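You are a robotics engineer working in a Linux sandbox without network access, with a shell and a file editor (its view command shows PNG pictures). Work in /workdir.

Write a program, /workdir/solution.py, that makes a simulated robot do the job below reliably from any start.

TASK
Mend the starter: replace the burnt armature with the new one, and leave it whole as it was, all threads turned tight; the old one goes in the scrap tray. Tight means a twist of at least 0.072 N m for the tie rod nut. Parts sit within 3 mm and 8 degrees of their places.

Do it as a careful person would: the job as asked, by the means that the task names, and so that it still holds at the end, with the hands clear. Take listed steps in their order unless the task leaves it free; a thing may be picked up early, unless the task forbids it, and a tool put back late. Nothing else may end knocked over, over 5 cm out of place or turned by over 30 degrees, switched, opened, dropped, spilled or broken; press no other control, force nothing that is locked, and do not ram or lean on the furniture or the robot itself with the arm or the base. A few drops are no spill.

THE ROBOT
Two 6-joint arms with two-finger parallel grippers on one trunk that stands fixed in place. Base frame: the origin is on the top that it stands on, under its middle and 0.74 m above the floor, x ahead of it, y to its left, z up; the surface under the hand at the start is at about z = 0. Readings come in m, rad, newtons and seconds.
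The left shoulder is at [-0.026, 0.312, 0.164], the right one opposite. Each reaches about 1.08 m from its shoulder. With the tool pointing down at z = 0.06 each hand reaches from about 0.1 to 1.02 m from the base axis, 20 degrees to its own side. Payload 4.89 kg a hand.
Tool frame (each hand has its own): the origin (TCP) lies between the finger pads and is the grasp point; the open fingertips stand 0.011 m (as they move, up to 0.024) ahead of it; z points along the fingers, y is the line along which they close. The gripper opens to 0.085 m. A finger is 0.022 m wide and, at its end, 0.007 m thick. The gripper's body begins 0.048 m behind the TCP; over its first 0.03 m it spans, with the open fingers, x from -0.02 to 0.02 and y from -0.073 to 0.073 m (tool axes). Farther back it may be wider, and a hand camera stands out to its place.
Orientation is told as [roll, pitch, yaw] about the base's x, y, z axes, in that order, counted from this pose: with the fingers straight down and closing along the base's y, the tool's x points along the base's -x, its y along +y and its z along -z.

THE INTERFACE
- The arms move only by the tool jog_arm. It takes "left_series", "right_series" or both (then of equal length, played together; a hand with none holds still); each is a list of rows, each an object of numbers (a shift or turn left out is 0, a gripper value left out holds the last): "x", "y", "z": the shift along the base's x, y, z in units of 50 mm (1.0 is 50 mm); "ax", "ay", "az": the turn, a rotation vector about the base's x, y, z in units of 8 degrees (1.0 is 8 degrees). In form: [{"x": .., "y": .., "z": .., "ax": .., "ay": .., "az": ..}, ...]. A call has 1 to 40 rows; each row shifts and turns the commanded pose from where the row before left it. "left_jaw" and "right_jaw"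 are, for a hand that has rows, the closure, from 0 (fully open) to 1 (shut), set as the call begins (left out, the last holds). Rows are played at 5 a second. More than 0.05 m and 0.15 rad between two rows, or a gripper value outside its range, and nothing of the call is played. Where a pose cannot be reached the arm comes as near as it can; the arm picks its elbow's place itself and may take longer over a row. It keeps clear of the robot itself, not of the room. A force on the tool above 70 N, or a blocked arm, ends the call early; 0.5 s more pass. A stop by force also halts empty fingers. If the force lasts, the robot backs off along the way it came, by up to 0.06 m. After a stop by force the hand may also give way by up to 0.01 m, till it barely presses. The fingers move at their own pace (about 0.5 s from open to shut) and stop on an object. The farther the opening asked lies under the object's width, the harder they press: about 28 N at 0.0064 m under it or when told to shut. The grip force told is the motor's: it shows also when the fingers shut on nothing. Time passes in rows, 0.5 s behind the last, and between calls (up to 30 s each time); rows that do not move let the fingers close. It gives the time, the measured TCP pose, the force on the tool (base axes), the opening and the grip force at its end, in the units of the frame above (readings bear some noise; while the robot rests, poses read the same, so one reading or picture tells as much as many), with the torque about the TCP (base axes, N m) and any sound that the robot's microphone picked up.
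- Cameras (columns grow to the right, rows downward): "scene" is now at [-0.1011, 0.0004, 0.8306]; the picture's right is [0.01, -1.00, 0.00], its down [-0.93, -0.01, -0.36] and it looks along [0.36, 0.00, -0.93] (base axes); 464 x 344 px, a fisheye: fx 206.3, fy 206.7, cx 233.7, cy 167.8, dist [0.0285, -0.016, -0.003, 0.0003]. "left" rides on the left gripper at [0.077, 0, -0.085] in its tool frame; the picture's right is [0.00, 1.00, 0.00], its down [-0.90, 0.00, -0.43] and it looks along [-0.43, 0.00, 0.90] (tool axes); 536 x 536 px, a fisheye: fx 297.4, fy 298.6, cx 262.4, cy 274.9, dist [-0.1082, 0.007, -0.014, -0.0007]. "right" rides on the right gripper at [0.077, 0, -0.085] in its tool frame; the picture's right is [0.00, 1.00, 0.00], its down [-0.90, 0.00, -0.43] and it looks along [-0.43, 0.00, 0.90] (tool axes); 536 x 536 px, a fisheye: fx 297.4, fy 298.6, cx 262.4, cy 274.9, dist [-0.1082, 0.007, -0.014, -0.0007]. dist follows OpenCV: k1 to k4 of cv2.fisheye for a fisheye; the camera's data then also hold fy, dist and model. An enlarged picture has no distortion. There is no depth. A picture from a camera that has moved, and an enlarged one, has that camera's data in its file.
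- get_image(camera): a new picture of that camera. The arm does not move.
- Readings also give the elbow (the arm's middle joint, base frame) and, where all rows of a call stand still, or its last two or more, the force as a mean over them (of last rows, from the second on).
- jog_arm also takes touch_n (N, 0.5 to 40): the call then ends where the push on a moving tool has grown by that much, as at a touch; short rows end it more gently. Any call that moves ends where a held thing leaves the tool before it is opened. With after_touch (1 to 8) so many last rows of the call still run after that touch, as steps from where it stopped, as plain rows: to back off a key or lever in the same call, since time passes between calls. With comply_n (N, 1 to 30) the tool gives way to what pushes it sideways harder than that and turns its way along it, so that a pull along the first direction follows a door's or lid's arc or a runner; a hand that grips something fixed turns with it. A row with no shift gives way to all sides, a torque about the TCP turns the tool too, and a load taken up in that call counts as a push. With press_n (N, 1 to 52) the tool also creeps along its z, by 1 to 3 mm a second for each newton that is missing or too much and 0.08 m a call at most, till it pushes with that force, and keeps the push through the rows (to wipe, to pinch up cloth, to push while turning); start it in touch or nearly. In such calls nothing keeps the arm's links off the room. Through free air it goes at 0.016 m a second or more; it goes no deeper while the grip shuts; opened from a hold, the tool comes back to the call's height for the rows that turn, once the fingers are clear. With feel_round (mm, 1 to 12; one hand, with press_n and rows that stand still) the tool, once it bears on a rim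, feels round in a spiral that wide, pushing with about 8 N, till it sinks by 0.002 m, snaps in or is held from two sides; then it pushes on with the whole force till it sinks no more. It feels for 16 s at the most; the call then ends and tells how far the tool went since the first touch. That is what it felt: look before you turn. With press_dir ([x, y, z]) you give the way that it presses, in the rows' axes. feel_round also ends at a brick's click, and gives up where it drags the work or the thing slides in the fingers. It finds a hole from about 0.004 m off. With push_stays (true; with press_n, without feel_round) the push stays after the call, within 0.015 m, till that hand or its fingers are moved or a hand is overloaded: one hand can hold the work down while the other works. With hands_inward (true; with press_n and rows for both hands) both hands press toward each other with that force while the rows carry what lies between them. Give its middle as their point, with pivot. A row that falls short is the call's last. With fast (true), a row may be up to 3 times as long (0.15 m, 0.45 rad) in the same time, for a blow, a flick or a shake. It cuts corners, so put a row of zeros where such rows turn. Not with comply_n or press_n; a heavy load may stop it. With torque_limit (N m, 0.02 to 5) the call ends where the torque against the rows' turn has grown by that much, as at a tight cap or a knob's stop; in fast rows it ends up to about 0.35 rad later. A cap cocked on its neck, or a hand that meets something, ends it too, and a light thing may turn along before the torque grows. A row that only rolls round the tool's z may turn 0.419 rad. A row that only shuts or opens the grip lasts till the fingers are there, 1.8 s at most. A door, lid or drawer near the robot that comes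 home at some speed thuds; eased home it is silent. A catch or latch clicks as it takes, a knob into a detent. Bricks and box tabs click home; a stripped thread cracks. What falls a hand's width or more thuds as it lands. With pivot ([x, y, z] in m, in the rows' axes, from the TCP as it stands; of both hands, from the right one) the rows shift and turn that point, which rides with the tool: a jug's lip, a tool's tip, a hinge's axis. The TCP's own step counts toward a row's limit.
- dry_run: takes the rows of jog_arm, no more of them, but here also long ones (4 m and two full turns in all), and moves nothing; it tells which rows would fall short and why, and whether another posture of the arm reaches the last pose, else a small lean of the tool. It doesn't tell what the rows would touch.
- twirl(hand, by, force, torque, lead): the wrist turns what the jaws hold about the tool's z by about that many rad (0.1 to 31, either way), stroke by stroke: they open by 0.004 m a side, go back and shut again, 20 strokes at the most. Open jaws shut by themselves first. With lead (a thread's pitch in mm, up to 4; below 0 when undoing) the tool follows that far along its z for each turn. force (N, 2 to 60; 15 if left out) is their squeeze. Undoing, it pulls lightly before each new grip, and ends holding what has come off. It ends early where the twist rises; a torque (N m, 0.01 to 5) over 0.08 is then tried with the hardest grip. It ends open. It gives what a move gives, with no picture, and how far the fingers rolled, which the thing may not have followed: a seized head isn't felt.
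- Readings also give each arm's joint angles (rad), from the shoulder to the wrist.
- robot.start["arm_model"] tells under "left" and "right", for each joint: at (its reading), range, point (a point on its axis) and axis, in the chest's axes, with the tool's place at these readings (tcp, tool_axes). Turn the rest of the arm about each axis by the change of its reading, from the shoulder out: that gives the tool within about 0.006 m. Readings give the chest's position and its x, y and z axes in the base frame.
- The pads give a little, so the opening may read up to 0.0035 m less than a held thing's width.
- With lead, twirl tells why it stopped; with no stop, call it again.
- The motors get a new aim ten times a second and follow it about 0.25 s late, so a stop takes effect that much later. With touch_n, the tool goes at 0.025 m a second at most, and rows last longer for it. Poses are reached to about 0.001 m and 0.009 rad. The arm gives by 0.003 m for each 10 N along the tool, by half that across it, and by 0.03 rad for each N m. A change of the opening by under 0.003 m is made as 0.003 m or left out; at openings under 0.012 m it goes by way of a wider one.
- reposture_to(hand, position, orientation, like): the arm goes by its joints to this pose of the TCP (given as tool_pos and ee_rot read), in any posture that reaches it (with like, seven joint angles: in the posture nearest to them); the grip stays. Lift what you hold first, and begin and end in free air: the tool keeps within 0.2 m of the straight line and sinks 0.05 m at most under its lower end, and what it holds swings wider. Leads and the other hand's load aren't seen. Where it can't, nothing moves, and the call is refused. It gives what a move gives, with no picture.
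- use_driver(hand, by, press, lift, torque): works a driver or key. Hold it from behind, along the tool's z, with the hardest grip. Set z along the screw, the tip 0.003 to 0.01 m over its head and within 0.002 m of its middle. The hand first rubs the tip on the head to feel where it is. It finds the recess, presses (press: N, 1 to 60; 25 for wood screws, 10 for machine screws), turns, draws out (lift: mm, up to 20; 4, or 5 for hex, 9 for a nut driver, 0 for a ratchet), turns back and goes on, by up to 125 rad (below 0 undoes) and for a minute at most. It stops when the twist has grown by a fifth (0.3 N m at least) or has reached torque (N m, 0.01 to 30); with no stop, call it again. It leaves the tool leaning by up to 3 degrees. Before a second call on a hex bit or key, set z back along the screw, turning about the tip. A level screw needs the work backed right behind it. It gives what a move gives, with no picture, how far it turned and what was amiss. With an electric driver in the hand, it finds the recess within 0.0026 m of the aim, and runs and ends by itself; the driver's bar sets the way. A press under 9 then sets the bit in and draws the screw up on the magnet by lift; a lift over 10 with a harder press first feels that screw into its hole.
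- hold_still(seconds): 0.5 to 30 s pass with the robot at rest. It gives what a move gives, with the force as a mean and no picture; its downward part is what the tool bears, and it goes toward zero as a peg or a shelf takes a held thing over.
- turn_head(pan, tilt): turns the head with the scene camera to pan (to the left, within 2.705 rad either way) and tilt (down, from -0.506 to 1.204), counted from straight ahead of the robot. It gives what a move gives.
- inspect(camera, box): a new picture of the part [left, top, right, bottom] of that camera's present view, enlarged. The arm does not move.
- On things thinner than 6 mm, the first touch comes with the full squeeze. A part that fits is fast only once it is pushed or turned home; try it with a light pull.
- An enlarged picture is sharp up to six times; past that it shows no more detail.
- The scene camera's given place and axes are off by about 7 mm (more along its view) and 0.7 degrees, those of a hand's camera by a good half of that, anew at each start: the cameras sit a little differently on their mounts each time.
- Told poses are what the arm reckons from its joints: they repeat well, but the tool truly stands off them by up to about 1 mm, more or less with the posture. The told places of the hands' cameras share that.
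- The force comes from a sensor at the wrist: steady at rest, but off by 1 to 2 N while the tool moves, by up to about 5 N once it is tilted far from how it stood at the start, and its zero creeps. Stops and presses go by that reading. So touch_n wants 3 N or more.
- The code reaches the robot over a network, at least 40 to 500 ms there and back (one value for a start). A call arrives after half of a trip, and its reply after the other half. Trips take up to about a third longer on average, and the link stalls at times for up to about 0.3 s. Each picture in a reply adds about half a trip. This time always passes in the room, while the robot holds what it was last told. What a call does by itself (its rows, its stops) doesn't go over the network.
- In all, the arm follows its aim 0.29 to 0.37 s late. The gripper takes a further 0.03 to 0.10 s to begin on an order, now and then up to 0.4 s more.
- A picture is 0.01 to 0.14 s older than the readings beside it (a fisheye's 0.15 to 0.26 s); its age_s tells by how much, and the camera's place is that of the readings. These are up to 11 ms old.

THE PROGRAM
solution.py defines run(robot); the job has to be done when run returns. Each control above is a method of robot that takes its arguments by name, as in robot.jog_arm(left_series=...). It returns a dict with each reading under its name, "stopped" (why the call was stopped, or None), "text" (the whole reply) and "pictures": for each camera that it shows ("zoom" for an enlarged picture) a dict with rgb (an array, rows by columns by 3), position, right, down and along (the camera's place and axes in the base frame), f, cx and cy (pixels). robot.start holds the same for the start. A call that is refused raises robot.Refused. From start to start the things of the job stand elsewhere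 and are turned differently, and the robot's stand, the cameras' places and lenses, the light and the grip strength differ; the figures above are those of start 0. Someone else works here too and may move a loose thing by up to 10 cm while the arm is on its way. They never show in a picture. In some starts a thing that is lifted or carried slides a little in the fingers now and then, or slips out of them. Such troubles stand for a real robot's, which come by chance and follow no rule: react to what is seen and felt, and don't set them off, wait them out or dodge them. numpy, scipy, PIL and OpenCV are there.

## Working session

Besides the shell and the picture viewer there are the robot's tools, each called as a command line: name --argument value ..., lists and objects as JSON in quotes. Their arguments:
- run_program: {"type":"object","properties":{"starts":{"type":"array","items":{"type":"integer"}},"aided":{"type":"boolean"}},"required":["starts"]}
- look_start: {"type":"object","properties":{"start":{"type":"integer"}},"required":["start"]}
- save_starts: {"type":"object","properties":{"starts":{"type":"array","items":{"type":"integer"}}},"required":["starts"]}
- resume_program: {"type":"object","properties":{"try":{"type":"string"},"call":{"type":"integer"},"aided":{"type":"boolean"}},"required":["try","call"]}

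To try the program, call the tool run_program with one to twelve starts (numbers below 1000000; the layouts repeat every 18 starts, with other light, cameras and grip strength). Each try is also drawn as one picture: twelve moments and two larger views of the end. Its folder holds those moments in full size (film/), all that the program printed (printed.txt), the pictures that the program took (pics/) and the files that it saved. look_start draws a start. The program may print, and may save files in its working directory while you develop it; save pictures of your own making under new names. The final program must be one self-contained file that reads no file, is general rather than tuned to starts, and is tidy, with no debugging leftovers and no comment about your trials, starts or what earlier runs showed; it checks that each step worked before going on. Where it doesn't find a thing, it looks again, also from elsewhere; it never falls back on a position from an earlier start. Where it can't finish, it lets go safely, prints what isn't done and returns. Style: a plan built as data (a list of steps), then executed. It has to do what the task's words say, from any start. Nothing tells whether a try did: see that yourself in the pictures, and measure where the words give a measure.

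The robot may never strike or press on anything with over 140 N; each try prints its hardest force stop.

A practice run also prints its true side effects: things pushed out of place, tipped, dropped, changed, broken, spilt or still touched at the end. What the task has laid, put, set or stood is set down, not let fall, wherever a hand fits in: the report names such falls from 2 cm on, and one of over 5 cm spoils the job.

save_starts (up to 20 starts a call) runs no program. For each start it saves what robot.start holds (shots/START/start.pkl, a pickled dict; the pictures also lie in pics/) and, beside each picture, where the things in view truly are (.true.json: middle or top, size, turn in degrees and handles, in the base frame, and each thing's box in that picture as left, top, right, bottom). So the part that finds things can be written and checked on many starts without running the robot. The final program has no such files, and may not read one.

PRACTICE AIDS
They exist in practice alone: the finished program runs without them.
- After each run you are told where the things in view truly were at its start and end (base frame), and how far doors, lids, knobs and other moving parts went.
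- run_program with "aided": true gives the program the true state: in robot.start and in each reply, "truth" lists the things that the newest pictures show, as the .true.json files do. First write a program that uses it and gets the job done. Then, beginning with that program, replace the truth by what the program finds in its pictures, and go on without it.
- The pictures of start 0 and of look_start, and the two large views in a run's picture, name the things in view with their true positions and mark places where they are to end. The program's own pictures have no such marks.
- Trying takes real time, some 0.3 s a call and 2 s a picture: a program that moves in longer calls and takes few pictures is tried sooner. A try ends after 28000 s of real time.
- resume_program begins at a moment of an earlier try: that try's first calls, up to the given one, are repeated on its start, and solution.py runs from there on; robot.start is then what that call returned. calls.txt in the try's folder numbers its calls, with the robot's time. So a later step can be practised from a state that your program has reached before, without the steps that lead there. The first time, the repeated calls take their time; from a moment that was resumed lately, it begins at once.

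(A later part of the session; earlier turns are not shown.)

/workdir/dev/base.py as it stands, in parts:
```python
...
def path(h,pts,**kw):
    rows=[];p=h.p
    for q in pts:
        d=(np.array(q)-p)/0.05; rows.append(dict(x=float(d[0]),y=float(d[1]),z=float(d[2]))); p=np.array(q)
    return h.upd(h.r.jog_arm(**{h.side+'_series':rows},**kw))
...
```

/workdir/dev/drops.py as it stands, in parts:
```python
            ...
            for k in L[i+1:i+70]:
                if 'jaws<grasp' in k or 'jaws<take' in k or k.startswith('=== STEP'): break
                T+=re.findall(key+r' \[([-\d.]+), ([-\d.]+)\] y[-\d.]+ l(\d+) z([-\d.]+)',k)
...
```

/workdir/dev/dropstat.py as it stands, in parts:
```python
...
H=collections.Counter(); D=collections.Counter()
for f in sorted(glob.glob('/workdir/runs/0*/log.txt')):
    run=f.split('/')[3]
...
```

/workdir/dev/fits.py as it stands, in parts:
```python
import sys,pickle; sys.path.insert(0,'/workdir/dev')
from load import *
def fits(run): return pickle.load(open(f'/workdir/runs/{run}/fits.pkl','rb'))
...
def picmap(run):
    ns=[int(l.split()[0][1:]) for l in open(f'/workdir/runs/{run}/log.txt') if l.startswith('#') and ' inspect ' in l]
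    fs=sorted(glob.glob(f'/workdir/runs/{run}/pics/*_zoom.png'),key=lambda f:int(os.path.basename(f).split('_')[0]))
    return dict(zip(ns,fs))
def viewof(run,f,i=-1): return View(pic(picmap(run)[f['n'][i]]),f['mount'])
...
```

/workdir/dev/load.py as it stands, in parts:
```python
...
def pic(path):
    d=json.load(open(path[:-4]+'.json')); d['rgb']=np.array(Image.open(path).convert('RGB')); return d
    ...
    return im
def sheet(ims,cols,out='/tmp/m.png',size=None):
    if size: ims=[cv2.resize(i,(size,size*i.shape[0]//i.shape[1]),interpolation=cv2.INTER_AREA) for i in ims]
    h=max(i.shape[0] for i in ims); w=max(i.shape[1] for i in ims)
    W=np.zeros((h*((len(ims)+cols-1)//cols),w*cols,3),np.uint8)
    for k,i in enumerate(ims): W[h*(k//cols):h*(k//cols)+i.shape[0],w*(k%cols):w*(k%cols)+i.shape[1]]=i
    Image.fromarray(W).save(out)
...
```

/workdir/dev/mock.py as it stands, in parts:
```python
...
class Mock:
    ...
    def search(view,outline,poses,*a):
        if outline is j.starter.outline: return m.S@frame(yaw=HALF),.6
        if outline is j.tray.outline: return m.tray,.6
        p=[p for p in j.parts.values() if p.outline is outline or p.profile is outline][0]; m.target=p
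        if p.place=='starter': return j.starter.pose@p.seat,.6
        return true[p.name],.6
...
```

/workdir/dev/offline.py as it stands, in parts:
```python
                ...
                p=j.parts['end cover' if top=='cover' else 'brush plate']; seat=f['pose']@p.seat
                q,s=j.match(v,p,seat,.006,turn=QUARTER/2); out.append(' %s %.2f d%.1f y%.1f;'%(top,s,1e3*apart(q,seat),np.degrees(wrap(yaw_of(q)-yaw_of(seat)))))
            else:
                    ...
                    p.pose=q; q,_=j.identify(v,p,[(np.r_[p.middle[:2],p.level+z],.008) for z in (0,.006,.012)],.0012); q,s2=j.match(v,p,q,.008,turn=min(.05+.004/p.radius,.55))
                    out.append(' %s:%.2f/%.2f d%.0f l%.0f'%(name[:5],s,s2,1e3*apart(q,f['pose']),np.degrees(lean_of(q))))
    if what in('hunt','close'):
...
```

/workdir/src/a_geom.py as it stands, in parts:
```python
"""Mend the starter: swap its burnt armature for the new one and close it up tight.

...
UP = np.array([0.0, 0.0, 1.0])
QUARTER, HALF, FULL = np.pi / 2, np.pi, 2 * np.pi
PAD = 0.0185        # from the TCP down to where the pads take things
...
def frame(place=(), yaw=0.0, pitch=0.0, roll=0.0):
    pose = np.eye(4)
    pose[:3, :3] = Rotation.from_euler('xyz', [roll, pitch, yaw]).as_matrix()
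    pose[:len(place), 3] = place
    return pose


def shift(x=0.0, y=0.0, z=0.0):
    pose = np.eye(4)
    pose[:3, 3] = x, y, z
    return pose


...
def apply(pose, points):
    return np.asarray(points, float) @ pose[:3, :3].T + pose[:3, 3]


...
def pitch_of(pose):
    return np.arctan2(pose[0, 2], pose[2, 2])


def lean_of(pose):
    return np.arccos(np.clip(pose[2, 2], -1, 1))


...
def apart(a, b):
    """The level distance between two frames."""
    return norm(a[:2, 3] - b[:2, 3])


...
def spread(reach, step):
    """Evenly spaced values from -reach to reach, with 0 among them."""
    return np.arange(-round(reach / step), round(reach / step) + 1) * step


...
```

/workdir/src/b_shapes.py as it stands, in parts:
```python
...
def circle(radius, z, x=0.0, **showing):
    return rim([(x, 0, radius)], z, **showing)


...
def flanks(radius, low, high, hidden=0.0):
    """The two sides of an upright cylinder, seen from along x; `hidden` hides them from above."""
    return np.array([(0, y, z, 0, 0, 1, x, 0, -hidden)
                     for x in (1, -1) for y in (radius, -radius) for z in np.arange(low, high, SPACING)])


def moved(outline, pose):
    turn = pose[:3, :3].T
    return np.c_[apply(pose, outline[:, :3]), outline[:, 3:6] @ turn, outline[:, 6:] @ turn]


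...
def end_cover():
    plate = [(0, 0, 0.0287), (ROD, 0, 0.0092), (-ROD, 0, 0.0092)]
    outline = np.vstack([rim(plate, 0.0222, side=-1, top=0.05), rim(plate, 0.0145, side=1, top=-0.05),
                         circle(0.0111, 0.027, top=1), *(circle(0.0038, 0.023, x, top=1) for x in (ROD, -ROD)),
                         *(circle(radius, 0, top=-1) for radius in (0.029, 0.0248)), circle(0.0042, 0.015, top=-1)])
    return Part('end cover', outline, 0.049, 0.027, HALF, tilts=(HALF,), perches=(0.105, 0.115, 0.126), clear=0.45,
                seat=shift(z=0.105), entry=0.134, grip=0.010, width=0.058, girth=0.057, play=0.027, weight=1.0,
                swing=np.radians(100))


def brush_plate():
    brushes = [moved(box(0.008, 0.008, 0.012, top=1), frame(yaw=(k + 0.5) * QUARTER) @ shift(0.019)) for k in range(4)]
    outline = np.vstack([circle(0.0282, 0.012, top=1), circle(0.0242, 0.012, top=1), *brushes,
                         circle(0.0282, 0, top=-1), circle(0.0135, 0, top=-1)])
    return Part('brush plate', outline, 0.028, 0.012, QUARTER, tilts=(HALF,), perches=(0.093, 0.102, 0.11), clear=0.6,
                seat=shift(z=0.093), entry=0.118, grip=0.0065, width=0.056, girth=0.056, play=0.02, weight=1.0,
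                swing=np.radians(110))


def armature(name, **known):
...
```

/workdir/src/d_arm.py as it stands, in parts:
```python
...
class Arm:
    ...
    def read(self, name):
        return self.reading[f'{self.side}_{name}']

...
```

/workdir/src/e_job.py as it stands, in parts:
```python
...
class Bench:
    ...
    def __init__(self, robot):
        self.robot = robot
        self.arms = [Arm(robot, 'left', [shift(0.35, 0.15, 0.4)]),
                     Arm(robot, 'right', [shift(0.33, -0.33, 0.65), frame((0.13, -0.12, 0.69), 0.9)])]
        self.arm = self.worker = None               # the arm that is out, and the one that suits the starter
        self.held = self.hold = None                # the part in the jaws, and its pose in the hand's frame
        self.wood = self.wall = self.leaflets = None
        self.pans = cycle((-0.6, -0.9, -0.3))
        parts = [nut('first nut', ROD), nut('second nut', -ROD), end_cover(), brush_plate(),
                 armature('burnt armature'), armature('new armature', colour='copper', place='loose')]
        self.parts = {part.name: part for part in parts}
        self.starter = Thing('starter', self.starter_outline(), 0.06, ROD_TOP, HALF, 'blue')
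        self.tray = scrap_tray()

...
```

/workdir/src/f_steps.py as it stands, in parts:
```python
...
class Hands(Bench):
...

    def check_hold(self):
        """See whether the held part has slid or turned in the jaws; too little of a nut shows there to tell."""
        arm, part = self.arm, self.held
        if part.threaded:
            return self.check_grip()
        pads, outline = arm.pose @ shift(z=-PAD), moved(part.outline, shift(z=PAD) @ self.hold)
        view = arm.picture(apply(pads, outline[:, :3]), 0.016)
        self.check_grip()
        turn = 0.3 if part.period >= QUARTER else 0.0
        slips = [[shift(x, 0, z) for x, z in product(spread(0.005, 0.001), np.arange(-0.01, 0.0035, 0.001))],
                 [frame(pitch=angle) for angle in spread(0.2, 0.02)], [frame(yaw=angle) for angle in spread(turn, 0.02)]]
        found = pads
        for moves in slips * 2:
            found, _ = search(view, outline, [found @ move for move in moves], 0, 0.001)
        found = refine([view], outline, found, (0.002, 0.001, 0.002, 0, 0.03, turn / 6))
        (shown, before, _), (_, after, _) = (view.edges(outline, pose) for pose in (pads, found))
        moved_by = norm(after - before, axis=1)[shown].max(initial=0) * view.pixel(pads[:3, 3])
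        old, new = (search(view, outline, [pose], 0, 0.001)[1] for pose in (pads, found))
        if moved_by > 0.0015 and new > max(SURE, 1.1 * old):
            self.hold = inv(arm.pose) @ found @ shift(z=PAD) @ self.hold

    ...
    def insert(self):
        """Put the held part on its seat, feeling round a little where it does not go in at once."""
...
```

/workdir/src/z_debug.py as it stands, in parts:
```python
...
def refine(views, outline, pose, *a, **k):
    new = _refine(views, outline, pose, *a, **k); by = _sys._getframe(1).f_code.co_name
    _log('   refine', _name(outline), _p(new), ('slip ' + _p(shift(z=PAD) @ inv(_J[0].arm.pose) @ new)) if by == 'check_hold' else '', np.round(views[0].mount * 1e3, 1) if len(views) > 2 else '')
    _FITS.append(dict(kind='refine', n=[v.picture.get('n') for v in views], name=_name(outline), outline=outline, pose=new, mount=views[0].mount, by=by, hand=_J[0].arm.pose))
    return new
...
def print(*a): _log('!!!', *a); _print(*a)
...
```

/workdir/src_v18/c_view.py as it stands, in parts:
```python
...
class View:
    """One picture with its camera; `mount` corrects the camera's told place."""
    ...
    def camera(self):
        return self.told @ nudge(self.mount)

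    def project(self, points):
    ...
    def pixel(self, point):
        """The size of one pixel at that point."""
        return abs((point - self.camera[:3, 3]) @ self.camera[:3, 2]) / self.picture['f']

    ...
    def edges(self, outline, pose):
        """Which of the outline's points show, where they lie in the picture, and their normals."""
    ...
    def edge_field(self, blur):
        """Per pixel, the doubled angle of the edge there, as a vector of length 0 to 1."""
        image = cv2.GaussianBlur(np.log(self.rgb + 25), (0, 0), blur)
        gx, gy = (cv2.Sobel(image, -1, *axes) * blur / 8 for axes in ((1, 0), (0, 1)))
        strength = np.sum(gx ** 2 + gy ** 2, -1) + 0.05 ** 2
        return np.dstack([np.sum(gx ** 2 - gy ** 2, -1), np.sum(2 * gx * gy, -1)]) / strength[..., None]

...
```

```bash
cd /workdir && cat dev/fits.py; cat > /tmp/z.py <<'EOF'
import sys; sys.path.insert(0,'/workdir/dev')
from fits import *
ims=[]
for run,n in (('022_start44',314),('022_start44',539),('022_start44',361),('022_start44',372),('022_start44',481),('022_start44',491)):
    F=fits(run); v=View(pic(picmap(run)[n])); f=[f for f in F if f['n'][-1]==n and f['outline'] is not None][-1]; v.mount=f['mount']
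    sh,at,_=v.edges(f['outline'].astype(float),f['pose']); at=at[sh]; c=(at.min(0)+at.max(0))/2; s=np.ptp(at,axis=0).max()*.6
    k=500/(2*s); M=np.array([[k,0,-k*(c[0]-s)],[0,k,-k*(c[1]-s)]]); im=cv2.warpAffine(v.rgb.astype(np.uint8),M,(500,500),flags=cv2.INTER_CUBIC)
    for p in at[::2]: cv2.circle(im,tuple(int(round(x)) for x in M@[*p,1]),1,(0,255,0),-1)
    ims.append(im)
from PIL import Image
Image.fromarray(np.vstack([np.hstack(ims[:3]),np.hstack(ims[3:])])).save('/tmp/m.png')
EOF
python3 /tmp/z.py
```

```text
import sys,pickle; sys.path.insert(0,'/workdir/dev')
from load import *
def fits(run): return pickle.load(open(f'/workdir/runs/{run}/fits.pkl','rb'))
import functools,re
@functools.cache
def picmap(run):
    ns=[int(l.split()[0][1:]) for l in open(f'/workdir/runs/{run}/log.txt') if l.startswith('#') and ' inspect ' in l]
    fs=sorted(glob.glob(f'/workdir/runs/{run}/pics/*_zoom.png'),key=lambda f:int(os.path.basename(f).split('_')[0]))
    return dict(zip(ns,fs))
def viewof(run,f,i=-1): return View(pic(picmap(run)[f['n'][i]]),f['mount'])
def label_im(im,t): cv2.putText(im,t,(4,22),0,.8,(255,255,0),2); return im
if __name__=='__main__':
    name,by=sys.argv[1],sys.argv[2]; ims=[]
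    for run in sys.argv[4:]:
        for f in fits(run):
            if f['kind']=='refine' and name in f['name'] and (by=='any' or f['by']==by):
                v=viewof(run,f); ims.append(label_im(draw(v,[(f['outline'].astype(float),f['pose'])]),f'{run[9:]}#{f["n"][-1]}'))
    n=int(sys.argv[3]); ims=ims[:n]; sheet(ims,4,size=400); print(len(ims),ims[0].shape)
```

View /tmp/m.png

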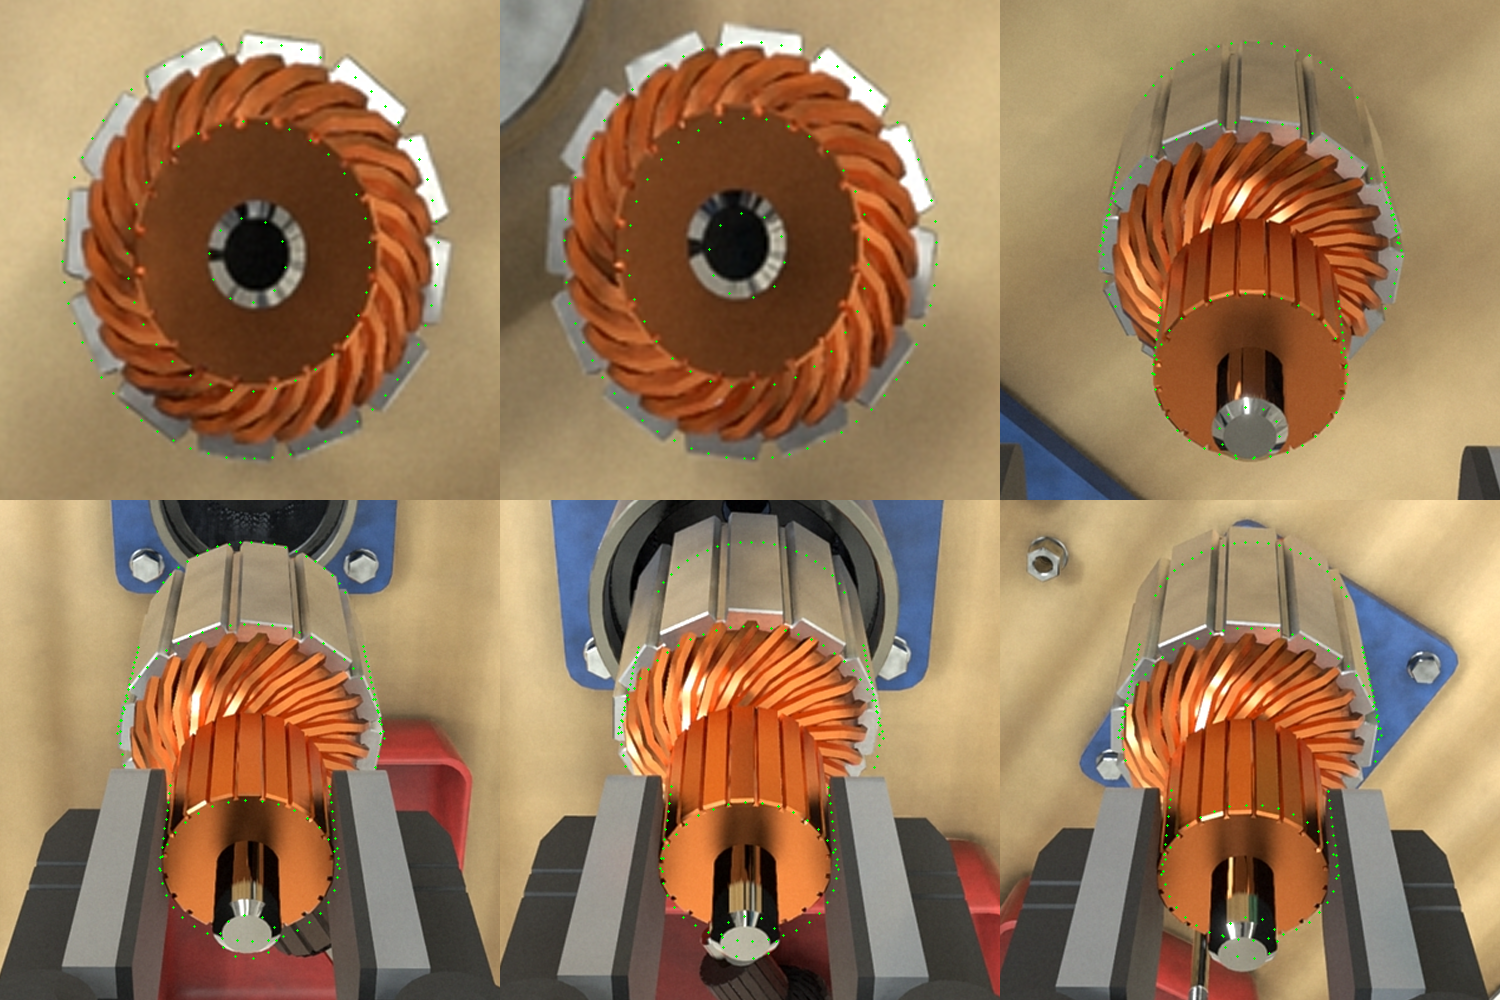

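```bash
cd /workdir && cat dev/load.py | head -30; cat > /tmp/rz.py <<'EOF'
import sys; sys.path.insert(0,'/workdir/dev')
from fits import *
R=np.arange(.001,.024,.0002); Z=np.arange(0,.115,.0005)
ang=np.arange(72)*FULL/72; C=np.c_[np.cos(ang),np.sin(ang)]
maps={'top':[],'near':[],'far':[]}; data=[]
for d in sorted(glob.glob('/workdir/runs/0*')):
    run=os.path.basename(d)
    if int(run[:3])<17 or not os.path.exists(d+'/fits.pkl'): continue
    for f in fits(run):
        if f['kind']=='refine' and f['name']=='new armature' and f['by']=='sight' and lean_of(f['pose'])<.1:
            vs=[viewof(run,f,i) for i in (0,1)]; P=f['pose']
            for i,v in enumerate(vs):
                fld=v.edge_field(max(1,.6*.0007/v.pixel(apply(P,UP*.08))))
                pts=np.zeros((len(R),len(Z),72,3)); pts[...,:2]=R[:,None,None,None]*C; pts[...,2]=Z[None,:,None]
                tan=np.c_[-C[:,1],C[:,0],0*ang]
                W=pts+P[:3,3]; at=v.project(W); t=v.project(W+1e-4*tan)-at; t/=norm(t,axis=-1)[...,None]
                nx,ny=t[...,1],-t[...,0]
                e=cv2.remap(fld,at.reshape(len(R)*len(Z),72,2).astype(np.float32),None,cv2.INTER_LINEAR).reshape(len(R),len(Z),72,2)
                s=e[...,0]*(nx**2-ny**2)+e[...,1]*2*nx*ny
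                to=(v.camera[:2,3]-P[:2,3]); to/=norm(to); near=C@to
                if i==0: maps['top'].append(s.mean(-1))
                else: maps['near'].append(s[...,near>.2].mean(-1)); maps['far'].append(s[...,near<-.2].mean(-1))
M={k:np.mean(v,0) for k,v in maps.items()}; print(len(maps['top'])); pickle.dump((R,Z,M),open('/tmp/rz.pkl','wb'))
from scipy.ndimage import maximum_filter
for k,m in M.items():
    pk=np.argwhere((m==maximum_filter(m,(7,15)))&(m>.25)); print(k,[(round(R[i]*1e3,1),round(Z[j]*1e3,1),round(m[i,j],2)) for i,j in pk][:40])
im=np.dstack([M['top'],M['near'],M['far']]).clip(0,1).transpose(1,0,2)[::-1]
from PIL import Image
Image.fromarray(cv2.resize((im*255).astype(np.uint8),None,fx=6,fy=4,interpolation=cv2.INTER_NEAREST)).save('/tmp/m.png')
EOF
python3 /tmp/rz.py | sed 's/np.float64//g'
```

```text
import sys,json,glob,os,numpy as np,cv2
from PIL import Image
_src=''.join(open(f).read() for f in sorted(glob.glob('/workdir/src/[a-y]_*.py')))
exec(compile(_src,'sol','exec'),globals())
def pic(path):
    d=json.load(open(path[:-4]+'.json')); d['rgb']=np.array(Image.open(path).convert('RGB')); return d
def pics(run,pat='*zoom.png'): return sorted(glob.glob(f'/workdir/runs/{run}/pics/{pat}'))
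def draw(view,items,scale=1,im=None):
    im=cv2.resize(np.clip(view.rgb,0,255).astype(np.uint8),None,fx=scale,fy=scale,interpolation=cv2.INTER_CUBIC)
    for o,p in items:
        sh,at,n=view.edges(o,p)
        for u,v in at[sh]: cv2.circle(im,(int(round(((u+.5)*scale-.5)*16)),int(round(((v+.5)*scale-.5)*16))),10,(0,255,0),-1,cv2.LINE_AA,4)
    return im
def sheet(ims,cols,out='/tmp/m.png',size=None):
    if size: ims=[cv2.resize(i,(size,size*i.shape[0]//i.shape[1]),interpolation=cv2.INTER_AREA) for i in ims]
    h=max(i.shape[0] for i in ims); w=max(i.shape[1] for i in ims)
    W=np.zeros((h*((len(ims)+cols-1)//cols),w*cols,3),np.uint8)
    for k,i in enumerate(ims): W[h*(k//cols):h*(k//cols)+i.shape[0],w*(k%cols):w*(k%cols)+i.shape[1]]=i
    Image.fromarray(W).save(out)
SS=[(.355,-.235),(.305,-.285),(.355,-.235),(.305,-.235),(.255,-.385),(.355,-.385),(.355,-.235),(.255,-.235),(.355,-.285),(.305,-.285),(.255,-.385),(.255,-.385),(.255,-.235),(.355,-.235),(.355,-.235),(.255,-.385),(.305,-.435),(.255,-.235)]
np.set_printoptions(precision=2,suppress=True,linewidth=200)
34
top [((2.6), (105.5), (0.79)), ((4.2), (105.5), (0.75)), ((10.6), (94.5), (0.51)), ((18.6), (60.5), (0.65)), ((20.6), (60.5), (0.52))]
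near [((3.2), (106.0), (0.68)), ((3.6), (86.5), (0.53)), ((4.0), (96.5), (0.56)), ((4.8), (25.0), (0.26)), ((6.2), (30.0), (0.26)), ((9.0), (73.5), (0.32)), ((9.2), (39.5), (0.28)), ((10.2), (76.5), (0.33)), ((11.0), (99.0), (0.36)), ((17.8), (66.0), (0.45)), ((19.8), (33.0), (0.31)), ((20.2), (66.5), (0.47))]
far [((1.0), (103.0), (0.38)), ((1.2), (98.0), (0.26)), ((2.2), (110.0), (0.56)), ((4.4), (107.0), (0.66)), ((11.2), (96.5), (0.82))]
```

```bash
cd /workdir && python3 - <<'EOF'
import pickle,numpy as np
R,Z,M=pickle.load(open('/tmp/rz.pkl','rb'))
def best(keys,r,z):
    m=sum(M[k] for k in keys)/len(keys); a=(abs(R*1e3-r[0])<=r[1])[:,None]&(abs(Z*1e3-z[0])<=z[1])
    i,j=np.unravel_index(np.argmax(np.where(a,m,-9)),m.shape); print(keys,'r%.1f z%.1f'%(R[i]*1e3,Z[j]*1e3),{k:round(M[k][i,j],2) for k in M})
A=('top','near','far')
best(A,(2.6,.6),(108,3)); best(('top','far'),(4.1,.5),(106,3)); best(A,(11,1),(97,3)); best(('top','near'),(18,1),(67,4)); best(('top','near'),(20.3,.8),(66,3)); best(('near',),(20.2,.3),(32,3)); best(('near',),(11,.3),(77,4)); best(('near',),(4,.2),(97,2))
EOF
```

```text
('top', 'near', 'far') r2.6 z109.5 {'top': np.float64(0.77), 'near': np.float64(0.26), 'far': np.float64(0.53)}
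('top', 'far') r4.2 z107.5 {'top': np.float64(0.75), 'near': np.float64(0.51), 'far': np.float64(0.66)}
('top', 'near', 'far') r10.4 z97.5 {'top': np.float64(0.51), 'near': np.float64(0.33), 'far': np.float64(0.78)}
('top', 'near') r18.0 z66.5 {'top': np.float64(0.65), 'near': np.float64(0.44), 'far': np.float64(0.07)}
('top', 'near') r20.2 z66.0 {'top': np.float64(0.51), 'near': np.float64(0.47), 'far': np.float64(0.14)}
('near',) r20.0 z33.5 {'top': np.float64(0.5), 'near': np.float64(0.31), 'far': np.float64(-0.07)}
('near',) r10.8 z78.5 {'top': np.float64(0.3), 'near': np.float64(0.31), 'far': np.float64(-0.22)}
('near',) r4.0 z96.5 {'top': np.float64(0.64), 'near': np.float64(0.56), 'far': np.float64(-0.11)}
```

```bash
cd /workdir && cat > dev/armfit.py <<'EOF'
import sys; sys.path.insert(0,'/workdir/dev')
from fits import *
def model(p):
    p=np.array(p)/1e3
    return [circle(p[0],p[1],top=1),circle(p[2],p[3],top=1),circle(p[4],p[5],side=1,top=2),circle(p[6],p[7],side=1,top=.3),circle(p[8],p[9],side=1,top=.3),
            circle(p[10],p[11],side=1,top=-.1),flanks(p[12],.078,.097),flanks(p[13],.033,.066),flanks(p[14],.001,.022,hidden=1.5),flanks(p[15],.098,.107,hidden=1.5)]
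P0=[2.7,108.5,4.1,107.2,10.7,97.2,18,66.5,20.2,66,20,33,11.1,20.4,5,4]
def dataset():
    D=[]
    for d in sorted(glob.glob('/workdir/runs/0*')):
        run=os.path.basename(d)
        if int(run[:3])<17 or not os.path.exists(d+'/fits.pkl'): continue
        seen=set()
        for f in fits(run):
            if f['kind']!='refine' or 'armature' not in f['name']: continue
            if f['by']=='sight':
                k='lie' if lean_of(f['pose'])>1 else ''
                D.append((k+'top',run,f['n'][0],viewof(run,f,0),f['pose'])); D.append((k+'hover',run,f['n'][1],viewof(run,f,1),f['pose']))
            elif f['by']=='check_hold' and f['name'] not in seen and lean_of(f['hand'])<.1:
                seen.add(f['name']); D.append(('held',run,f['n'][0],viewof(run,f),f['hand']@shift(z=-.1105)))
    return D
def scores(v,fld,o,pose):
    sh,at,n=v.edges(o,pose); 
    if not sh.any(): return np.zeros(0)
    e=cv2.remap(fld,at[sh][None].astype(np.float32),None,cv2.INTER_LINEAR)[0]; nx,ny=n[sh].T
    return e[:,0]*(nx**2-ny**2)+e[:,1]*2*nx*ny
GIVE=dict(top=(.002,.002,0,0,0,0),hover=(.002,.002,0,0,0,0),lietop=(0,.002,.002,.05,0,0),liehover=(0,.002,.002,.05,0,0),held=(.002,.001,.002,0,.02,0))
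if __name__=='__main__':
    D=dataset(); print({k:sum(d[0]==k for d in D) for k in GIVE})
    F=[d[3].edge_field(max(1,.6*.0007/d[3].pixel(apply(d[4],UP*.07)))) for d in D]
    def report(o,tag):
        ps=[refine([d[3]],o,d[4],GIVE[d[0]]) for d in D]
        print(tag,{k:'%.2f/%.2f'%(np.mean(s),np.min(s)) for k in GIVE for s in [[scores(d[3],f,o,p).mean() for d,f,p in zip(D,F,ps) if d[0]==k]]})
        H=np.array([[*(1e3*(inv(d[4])@p)[[0,2],3]),np.degrees(pitch_of(inv(d[4])@p))] for d,p in zip(D,ps) if d[0]=='held']); print('   held foot x,z,pitch mean',H.mean(0),'sd',H.std(0))
        return ps
    report(armature('a').outline,'old'); P=list(P0)
    for it in range(2):
        ps=report(np.vstack(model(P)),'new')
        for el,idx in enumerate([(0,1),(2,3),(4,5),(6,7),(8,9),(10,11),(12,),(13,),(14,),(15,)]):
            best=[]
            for dl in product(*[(-.3,-.15,0,.15,.3),(-.6,-.3,0,.3,.6)][:len(idx)]):
                Q=list(P)
                for i,x in zip(idx,dl): Q[i]+=x
                o=model(Q)[el]; s=[(d[0],scores(d[3],f,o,p)) for d,f,p in zip(D,F,ps)]
                best.append((np.concatenate([x for _,x in s]).mean(),Q,{k:round(float(np.concatenate([x for kk,x in s if kk==k]+[np.zeros(1)]).mean()),2) for k in GIVE}))
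            b=max(best,key=lambda b:b[0]); P=b[1]
            if it: print(el,[round(P[i],2) for i in idx],b[2])
    report(np.vstack(model(P)),'fin'); print(np.round(P,2).tolist())
EOF
time python3 dev/armfit.py
```

```text
{'top': 36, 'hover': 36, 'lietop': 8, 'liehover': 8, 'held': 32}
old {'top': '0.46/0.30', 'hover': '0.43/0.34', 'lietop': '0.54/0.19', 'liehover': '0.62/0.46', 'held': '0.48/0.33'}
   held foot x,z,pitch mean [-0.02  0.23 -0.05] sd [0.5  0.64 0.25]
new {'top': '0.62/0.30', 'hover': '0.49/0.41', 'lietop': '0.55/0.26', 'liehover': '0.55/0.39', 'held': '0.48/0.24'}
   held foot x,z,pitch mean [ 0.06 -0.12  0.07] sd [0.48 0.5  0.22]
new {'top': '0.63/0.32', 'hover': '0.51/0.43', 'lietop': '0.55/0.20', 'liehover': '0.60/0.44', 'held': '0.51/0.29'}
   held foot x,z,pitch mean [ 0.1  -0.15 -0.01] sd [0.55 0.44 0.27]
0 [2.55, 109.7] {'top': 0.83, 'hover': 0.37, 'lietop': 0.0, 'liehover': 0.25, 'held': 0.44}
1 [4.1, 108.1] {'top': 0.8, 'hover': 0.68, 'lietop': 0.0, 'liehover': 0.18, 'held': 0.34}
2 [10.55, 97.5] {'top': 0.56, 'hover': 0.59, 'lietop': 0.14, 'liehover': 0.44, 'held': 0.47}
3 [18.15, 66.8] {'top': 0.68, 'hover': 0.47, 'lietop': 0.47, 'liehover': 0.61, 'held': 0.49}
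4 [20.2, 66.6] {'top': 0.56, 'hover': 0.52, 'lietop': 0.37, 'liehover': 0.61, 'held': 0.43}
5 [19.7, 32.7] {'top': 0.0, 'hover': 0.33, 'lietop': 0.4, 'liehover': 0.57, 'held': 0.61}
6 [10.95] {'top': 0.0, 'hover': 0.56, 'lietop': 0.85, 'liehover': 0.75, 'held': 0.6}
7 [20.7] {'top': 0.0, 'hover': 0.53, 'lietop': 0.67, 'liehover': 0.75, 'held': 0.62}
8 [5] {'top': 0.0, 'hover': 0.0, 'lietop': 0.69, 'liehover': 0.58, 'held': 0.0}
9 [3.85] {'top': 0.0, 'hover': 0.0, 'lietop': 0.74, 'liehover': 0.41, 'held': 0.0}
fin {'top': '0.63/0.31', 'hover': '0.51/0.44', 'lietop': '0.57/0.24', 'liehover': '0.59/0.38', 'held': '0.51/0.30'}
   held foot x,z,pitch mean [ 0.15 -0.27  0.01] sd [0.53 0.45 0.3 ]
[2.55, 109.7, 4.1, 108.1, 10.55, 97.5, 18.15, 66.8, 20.2, 66.6, 19.7, 32.7, 10.95, 20.7, 5.0, 3.85]
real	0m18.733s
user	0m17.611s
sys	0m1.025s
```

```bash
cd /workdir && cat > /tmp/t.py <<'EOF'
import sys; sys.path.insert(0,'/workdir/dev')
from armfit import *
D=dataset(); P=[2.6,108.5,4.1,107.3,10.7,97.3,18.1,66.6,20.2,66.3,19.8,32.8,11,20.6,5,3.9]; o=np.vstack(model(P)); old=armature('a').outline
out=[]
for d in D:
    v=d[3]; r=[]
    for oo in (old,o):
        if d[0]=='held':
            pads=d[4]@shift(z=.092); ol=moved(oo,shift(z=-.092))
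            slips=[[shift(x,0,z) for x,z in product(spread(.005,.001),np.arange(-.01,.0035,.001))],[frame(pitch=a) for a in spread(.2,.02)]]
            found=pads
            for mv in slips*2: found,_=search(v,ol,[found@m for m in mv],0,.001)
            found=refine([v],ol,found,(.002,.001,.002,0,.03,0)); s=[search(v,ol,[p],0,.001)[1] for p in (pads,found)]; dd=inv(pads)@found
            r.append('%.2f>%.2f x%.1f z%.1f p%.1f'%(*s,1e3*dd[0,3],1e3*dd[2,3],np.degrees(pitch_of(dd))))
        else:
            p,s=search(v,oo,[d[4]],.004,.0007); r.append('%.2f d%.1f'%(s,1e3*apart(p,d[4])))
    if d[0]=='held' or float(r[1][:4])<.47: print(d[0],d[1][1:].replace('_start','/'),d[2],' | '.join(r))
EOF
python3 /tmp/t.py
```

```text
held 17/1 305 0.50>0.57 x1.2 z-0.3 p0.7 | 0.45>0.49 x1.2 z-0.3 p0.7
held 17/13 368 0.46>0.53 x-0.3 z1.3 p-0.1 | 0.51>0.53 x-0.7 z1.9 p-0.2
held 17/14 302 0.45>0.56 x0.7 z0.8 p0.3 | 0.48>0.54 x0.5 z0.4 p-0.1
held 17/17 310 0.31>0.55 x1.3 z1.3 p-0.3 | 0.29>0.56 x2.9 z-0.8 p0.6
held 17/2 411 0.51>0.53 x0.8 z-1.1 p0.3 | 0.49>0.55 x1.0 z-1.1 p0.8
held 17/3 304 0.49>0.57 x-0.1 z0.9 p-0.0 | 0.54>0.53 x-1.0 z2.2 p-0.3
held 17/6 293 0.46>0.62 x-0.2 z3.0 p-0.3 | 0.50>0.61 x0.3 z1.5 p-0.3
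held 17/9 269 0.55>0.62 x0.8 z-0.3 p0.6 | 0.53>0.61 x0.6 z0.1 p0.7
liehover 17/9 384 0.46 d0.7 | 0.43 d1.6
held 17/9 670 0.56>0.58 x-0.6 z1.1 p0.2 | 0.52>0.58 x-1.6 z2.5 p-0.0
hover 18/0 430 0.39 d0.0 | 0.45 d0.7
held 18/0 447 0.47>0.54 x-1.0 z2.6 p0.1 | 0.50>0.54 x-0.4 z0.8 p0.2
held 18/12 381 0.47>0.58 x0.3 z0.8 p0.2 | 0.51>0.56 x0.9 z-0.1 p0.4
held 18/4 376 0.44>0.59 x-1.1 z3.8 p-0.5 | 0.48>0.58 x-0.7 z2.7 p-0.4
held 18/5 384 0.35>0.52 x4.0 z-3.3 p1.4 | 0.29>0.45 x4.1 z-4.3 p1.2
held 18/7 450 0.44>0.61 x-0.2 z3.0 p-0.4 | 0.48>0.58 x0.1 z1.5 p-0.5
held 18/8 420 0.51>0.55 x-0.8 z1.4 p-0.5 | 0.54>0.57 x0.3 z-0.2 p0.0
held 19/10 381 0.51>0.55 x-0.0 z-0.5 p-0.6 | 0.51>0.56 x-0.0 z-0.2 p-0.4
hover 19/13 356 0.35 d0.7 | 0.46 d0.0
held 19/13 368 0.45>0.52 x0.7 z0.3 p0.4 | 0.37>0.45 x3.2 z-3.8 p1.5
held 19/2 431 0.53>0.56 x-0.5 z1.4 p0.0 | 0.53>0.56 x0.4 z-0.5 p0.3
held 19/3 396 0.53>0.57 x-1.0 z1.7 p-0.1 | 0.55>0.56 x-0.6 z0.7 p-0.0
held 19/7 1025 0.47>0.60 x-0.2 z2.3 p0.1 | 0.55>0.58 x0.3 z0.1 p-0.0
held 20/1 316 0.41>0.53 x1.9 z-1.0 p0.6 | 0.40>0.53 x1.1 z-0.1 p0.0
held 20/14 795 0.52>0.57 x-1.0 z0.8 p0.3 | 0.52>0.57 x-1.4 z1.3 p-0.1
held 20/16 370 0.51>0.51 x-1.3 z2.0 p-0.5 | 0.51>0.54 x-0.1 z0.3 p0.3
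held 20/17 344 0.53>0.58 x-0.4 z1.4 p0.0 | 0.54>0.57 x-1.1 z2.2 p-0.2
held 22/36 331 0.49>0.59 x-2.0 z2.9 p-0.1 | 0.52>0.55 x-1.7 z1.6 p-0.3
held 22/40 305 0.58>0.60 x-1.8 z2.5 p-0.7 | 0.55>0.56 x0.8 z-2.0 p0.4
held 22/41 309 0.51>0.54 x0.6 z-0.5 p0.6 | 0.46>0.53 x0.7 z-0.9 p0.3
held 22/44 372 0.57>0.58 x-0.8 z1.0 p-0.1 | 0.57>0.59 x-0.9 z1.0 p-0.3
hover 22/45 301 0.37 d1.0 | 0.46 d1.0
held 22/45 316 0.56>0.63 x1.3 z-1.0 p1.1 | 0.53>0.54 x1.1 z-1.4 p0.8
held 22/47 355 0.59>0.54 x0.2 z-1.0 p-0.5 | 0.55>0.56 x1.0 z-1.9 p-0.0
held 22/52 344 0.53>0.49 x-0.6 z0.1 p-0.1 | 0.50>0.54 x-0.7 z0.4 p-0.1
held 22/53 309 0.52>0.59 x-0.7 z2.5 p0.3 | 0.53>0.56 x-0.2 z1.5 p0.6
```

```bash
cd /workdir && cat > dev/slips.py <<'EOF'
import sys; sys.path.insert(0,'/workdir/dev')
from fits import *
def cases():
    C=[]
    for d in sorted(glob.glob('/workdir/runs/0*')):
        run=os.path.basename(d)
        if not 17<=int(run[:3])<=20 or not os.path.exists(d+'/fits.pkl'): continue
        F={f['n'][0]:f for f in fits(run) if f['kind']=='refine' and f['by']=='check_hold'}
        L=open(d+'/log.txt').read().split('\n'); n=0; T={}; g=None; k=0
        for i,l in enumerate(L):
            if l.startswith('#'): n=int(l.split()[0][1:])
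            if l.startswith('#') and 'jaws<grasp' in l: g=n; k=0
            if 'TRUE' in l:
                for t in re.findall(r'([a-z][a-z ]+) \[([-\d.]+), ([-\d.]+)\] y([-\d.]+) l([\d.]+) z([-\d.]+)',l[8:]): T[t[0].strip()]=(n,*map(float,t[1:]))
            if l.startswith('   refine held') and n in F:
                f=F[n]; name=f['name'][5:]; t=T.get(name); k+=1
                if t and t[0]>g: C.append(dict(run=run,n=n,g=g,k=k,name=name,f=f,true=t,adopt=any('HOLD' in x for x in L[i+1:i+5])))
    return C
if __name__=='__main__':
    TC={'new armature':.1105,'end cover':.0285,'brush plate':.025,'burnt armature':.1105}
    for name in TC:
        o=[]
        for c in cases():
            if c['name']!=name or c['k']>1 or lean_of(c['f']['hand'])>.1 or c['true'][4]>20: continue
            h=c['f']['hand']; t=c['true']; rel=inv(h)@np.r_[t[1],t[2],t[5]+.0,1]; mid=apply(h,-UP*(TC[name]-{'n':.054,'e':.0135,'b':.006}[name[0]])); dxy=h[:2,:2].T@(np.array(t[1:3])-mid[:2])
            e=shift(z=PAD)@inv(h)@c['f']['pose']
            o.append('%s#%d T(x%.0f z%.0f l%.0f) E(x%.0f z%.0f l%.0f)%s'%(c['run'][1:].replace('_start','/'),c['n'],1e3*dxy[0],1e3*(t[5]-h[2,3]+TC[name]),t[4],1e3*e[0,3],1e3*e[2,3],np.degrees(lean_of(e)),'A' if c['adopt'] else ''))
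        print(name,len(o)); print('; '.join(o))
EOF
python3 dev/slips.py | sed 's/-0 /0 /g'
```

```text
new armature 24
17/1#305 T(x0 z0 l0) E(x1 z1 l1)A; 17/13#368 T(x0 z0 l1) E(x0 z2 l0); 17/14#302 T(x2 z0 l0) E(x0 z1 l0); 17/17#310 T(x3 z-1 l0) E(x1 z2 l0)A; 17/2#411 T(x1 z-1 l0) E(x1 z-1 l0); 17/3#304 T(x0 z-1 l1) E(x0 z0 l0); 17/6#293 T(x2 z0 l0) E(x1 z0 l0); 17/9#670 T(x1 z-1 l0) E(x-1 z2 l0); 18/0#447 T(x-1 z0 l0) E(x-1 z1 l0); 18/12#381 T(x0 z0 l1) E(x0 z0 l0); 18/4#376 T(x1 z1 l0) E(x-1 z4 l0)A; 18/4#540 T(x1 z0 l1) E(x-1 z2 l0); 18/5#384 T(x2 z0 l0) E(x2 z0 l0)A; 18/7#450 T(x1 z0 l0) E(x0 z2 l0); 18/8#420 T(x1 z0 l0) E(x-1 z2 l0); 19/10#381 T(x0 z-1 l1) E(x-1 z1 l1); 19/13#368 T(x0 z0 l0) E(x1 z-1 l0); 19/2#431 T(x0 z0 l1) E(x0 z0 l0); 19/3#396 T(x0 z0 l1) E(x-1 z3 l0); 19/7#1025 T(x1 z-1 l1) E(x0 z2 l0); 20/1#316 T(x2 z-1 l1) E(x3 z-3 l1); 20/14#795 T(x0 z0 l0) E(x-1 z1 l0); 20/16#370 T(x1 z-1 l1) E(x-1 z3 l0); 20/17#344 T(x0 z0 l1) E(x0 z1 l0)
end cover 46
17/1#194 T(x-1 z0 l0) E(x1 z1 l0)A; 17/1#412 T(x-1 z0 l0) E(x2 z-2 l1); 17/13#183 T(x0 z0 l0) E(x0 z1 l0); 17/13#455 T(x-1 z0 l0) E(x-1 z1 l0); 17/14#186 T(x1 z0 l0) E(x0 z1 l0); 17/14#432 T(x0 z0 l0) E(x-1 z1 l0); 17/17#191 T(x0 z-1 l1) E(x0 z0 l0); 17/17#400 T(x0 z-1 l0) E(x0 z1 l0); 17/2#190 T(x0 z-2 l0) E(x0 z-1 l0)A; 17/2#492 T(x1 z-1 l0) E(x0 z0 l0); 17/3#192 T(x0 z-2 l0) E(x0 z-1 l0)A; 17/3#384 T(x-1 z-1 l0) E(x-1 z1 l0); 17/6#180 T(x-1 z0 l0) E(x0 z1 l0); 17/6#370 T(x-1 z0 l0) E(x-1 z1 l1); 17/9#184 T(x1 z-1 l0) E(x1 z1 l0); 17/9#773 T(x0 z-1 l0) E(x-1 z1 l0); 18/0#250 T(x0 z-1 l0) E(x2 z-1 l1)A; 18/0#531 T(x-1 z0 l0) E(x-1 z1 l0); 18/12#228 T(x1 z-1 l0) E(x0 z0 l0); 18/12#467 T(x-1 z0 l0) E(x-1 z1 l0); 18/4#224 T(x0 z0 l0) E(x0 z0 l0); 18/4#619 T(x0 z1 l0) E(x0 z0 l0); 18/5#228 T(x0 z-1 l0) E(x0 z1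 l0); 18/5#463 T(x0 z-3 l1) E(x1 z-1 l1); 18/7#235 T(x-1 z0 l0) E(x0 z1 l0); 18/7#536 T(x0 z0 l0) E(x-1 z1 l1); 18/8#216 T(x1 z-1 l0) E(x1 z1 l1); 19/10#224 T(x-1 z-1 l0) E(x0 z1 l0); 19/10#469 T(x-1 z-1 l0) E(x-1 z1 l0); 19/13#249 T(x0 z-1 l0) E(x1 z-1 l0)A; 19/13#655 T(x0 z0 l0) E(x0 z1 l0); 19/2#289 T(x0 z-1 l0) E(x0 z1 l0); 19/2#625 T(x-1 z0 l0) E(x0 z0 l1); 19/3#198 T(x0 z-1 l0) E(x0 z1 l0); 19/3#523 T(x-2 z-1 l0) E(x-1 z1 l0); 19/7#291 T(x0 z0 l0) E(x0 z0 l0); 19/7#1108 T(x0 z0 l0) E(x0 z0 l0); 20/1#181 T(x0 z-1 l0) E(x-2 z2 l0)A; 20/1#406 T(x0 z0 l1) E(x1 z0 l0); 20/11#197 T(x0 z-6 l4) E(x0 z-1 l4)A; 20/14#181 T(x1 z-1 l0) E(x1 z1 l0); 20/14#884 T(x-1 z0 l0) E(x-1 z1 l0)A; 20/15#200 T(x0 z-1 l0) E(x0 z0 l0); 20/15#422 T(x0 z0 l0) E(x0 z0 l0); 20/16#197 T(x0 z-1 l0) E(x0 z1 l0); 20/17#191 T(x0 z-1 l0) E(x0 z0 l0)
brush plate 43
17/1#224 T(x0 z-1 l1) E(x0 z1 l0); 17/1#370 T(x0 z0 l1) E(x0 z2 l0)A; 17/13#214 T(x0 z-4 l0) E(x-1 z-2 l1)A; 17/13#410 T(x0 z-1 l0) E(x0 z1 l0); 17/14#217 T(x0 z1 l0) E(x0 z1 l1); 17/14#350 T(x-2 z0 l0) E(x-1 z1 l0); 17/14#390 T(x0 z0 l0) E(x-1 z1 l0); 17/17#223 T(x0 z0 l0) E(x-1 z1 l0); 17/2#262 T(x0 z-2 l0) E(x0 z0 l0); 17/2#449 T(x-1 z0 l0) E(x-1 z1 l1); 17/3#220 T(x0 z1 l0) E(x-1 z1 l0); 17/3#345 T(x0 z-1 l0) E(x0 z1 l0); 17/6#210 T(x0 z0 l1) E(x1 z0 l1); 17/6#332 T(x1 z0 l0) E(x-1 z1 l0); 17/9#217 T(x0 z-1 l0) E(x1 z0 l1); 17/9#710 T(x0 z0 l0) E(x0 z1 l0); 18/0#303 T(x0 z0 l0) E(x1 z1 l0)A; 18/12#277 T(x1 z0 l0) E(x0 z1 l0); 18/12#423 T(x-1 z-1 l0) E(x-1 z1 l0); 18/4#275 T(x1 z0 l0) E(x0 z1 l1); 18/4#579 T(x0 z0 l1) E(x1 z0 l1); 18/5#281 T(x0 z0 l0) E(x-1 z1 l0); 18/5#423 T(x0 z0 l0) E(x0 z1 l0); 18/7#285 T(x0 z-1 l1) E(x-2 z1 l1)A; 18/7#494 T(x0 z-2 l1) E(x-1 z1 l1)A; 18/8#285 T(x0 z0 l0) E(x-1 z1 l0); 18/8#463 T(x0 z0 l0) E(x-1 z1 l0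); 19/10#287 T(x0 z-1 l1) E(x-1 z1 l0); 19/10#424 T(x0 z-1 l1) E(x-2 z1 l0); 19/13#285 T(x1 z-1 l1) E(x1 z1 l0); 19/2#499 T(x-1 z-1 l0) E(x-1 z1 l0); 19/3#307 T(x0 z-1 l1) E(x0 z1 l1); 19/3#453 T(x1 z0 l1) E(x-2 z2 l0); 19/7#865 T(x2 z0 l0) E(x1 z0 l1); 19/7#1068 T(x0 z0 l0) E(x-1 z2 l0); 20/1#210 T(x0 z-1 l0) E(x0 z2 l0); 20/1#362 T(x0 z0 l0) E(x-1 z1 l1); 20/14#693 T(x0 z-1 l0) E(x-1 z1 l0); 20/14#840 T(x0 z-1 l0) E(x0 z0 l1); 20/15#248 T(x0 z0 l0) E(x0 z1 l1); 20/15#385 T(x0 z0 l0) E(x-1 z1 l0); 20/16#260 T(x1 z-1 l1) E(x-1 z1 l1); 20/17#223 T(x0 z0 l0) E(x-2 z1 l0)
burnt armature 3
17/9#269 T(x0 z-1 l0) E(x0 z1 l0); 17/9#317 T(x1 z-1 l1) E(x-1 z2 l0); 17/9#356 T(x-4 z-6 l6) E(x-4 z-2 l0)A
```

```bash
cd /workdir && cat dev/ins.py | head -30; python3 - <<'EOF'
import glob,re,collections
NOM={'armature':123.5,'plate':118,'cover':133.5,'nut':154.5}
O=collections.defaultdict(list)
for f in sorted(glob.glob('/workdir/runs/0*/log.txt')):
    run=f.split('/')[3]
    if int(run[:3])<12: continue
    part=None; cur=[]
    for l in open(f):
        if l.startswith('=== STEP'):
            m=re.search(r"\['(.*)'\]",l); part=m[1].split()[-1] if m else None
        if re.search(r'lower<insert|lower<seat|lower<fit',l) and 'STOP' in l: cur.append('%.1f'%(float(re.search(r'\[\S+ \S+ (\S+) y',l)[1])-NOM[part]))
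        if cur and ('jaws<re' in l or l.startswith('!!!')): O[part].append('>'.join(cur[:6])+('!' if l[0]=='!' else '')); cur=[]
for k,v in O.items():
    one=sorted(float(x) for x in v if re.fullmatch(r'[-\d.]+',x)); print(k,len(one),'single:',one[:3],one[len(one)//2],one[-6:],'others:',[x for x in v if not re.fullmatch(r'[-\d.]+',x)])
EOF
```

```text
import re,glob,sys
for f in sorted(glob.glob('/workdir/runs/01[2-9]*/log.txt')+glob.glob('/workdir/runs/0[2-9]*/log.txt')):
    if len(sys.argv)>1 and not any(a in f for a in sys.argv[1:]): continue
    out=[];step=''
    for l in open(f):
        if l.startswith('=== STEP'): step=l[9:].strip()
        if ' lower<insert' in l and 'STOP' in l:
            m=re.search(r'\[([-\d.]+) ([-\d.]+) ([-\d.]+) y([-\d.]+)',l)
            k=re.sub(r".*\['(...).*",r'\1',step)
            if not out or out[-1][0]!=k: out.append([k,round(float(m[4])/90),[]])
            out[-1][2].append(round(float(m[3])))
    print(f.split('/')[3],' | '.join('%s%+d %s'%(k,y,','.join(map(str,z))) for k,y,z in out))
armature 39 single: [-0.7, -0.6, -0.6] 0.0 [0.3, 0.4, 0.4, 0.5, 0.6, 1.2] others: ['20.7>20.6', '21.6>21.8>21.6>20.8>22.5>24.5!', '17.2>19.8>17.3>17.2>17.4>21.1!', '-1.1>-1.2>-1.1>-1.3>-1.2>-1.1!', '2.4>2.9>2.7', '0.2>0.4>0.2>0.4>0.3>0.2!']
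plate 36 single: [-0.7, -0.5, -0.5] 0.3 [1.4, 1.4, 1.4, 1.4, 1.8, 3.9] others: ['3.9>4.1>2.3', '4.2!', '1.9>1.8']
cover 25 single: [-0.4, -0.2, 0.0] 0.3 [0.6, 0.7, 0.7, 1.7, 2.0, 2.2] others: ['18.2>19.5>-1.2', '16.7>22.4>19.8>19.2>19.4>22.1!', '22.0>17.4>20.4>16.7>4.2>19.9', '24.0>23.9>23.9>23.9>23.8>23.8!', '19.0>20.4>20.3>20.6>20.2>0.0', '19.6>0.7', '16.5>0.5', '15.6>-0.3', '21.2>21.1>20.7>20.5>0.2', '4.5>21.1>21.5>21.3>0.9', '18.6>-0.5', '19.9>19.9>20.5>21.2>20.9>0.2', '20.0>0.8']
nut 59 single: [4.5, 4.7, 5.4] 6.0 [6.8, 7.2, 7.2, 8.0, 8.3, 11.8] others: ['10.8>11.0>5.5', '10.9>11.0>5.6', '13.0>12.8>13.1>13.0>13.0>13.0!', '10.8>10.6>5.5', '12.8>13.0>12.6>12.7>12.7>11.6!', '11.1>10.9>11.9>12.6>11.4>6.0', '12.2>12.3>12.5>12.5>11.5>11.0!', '10.3>12.6>10.8>6.2']
```

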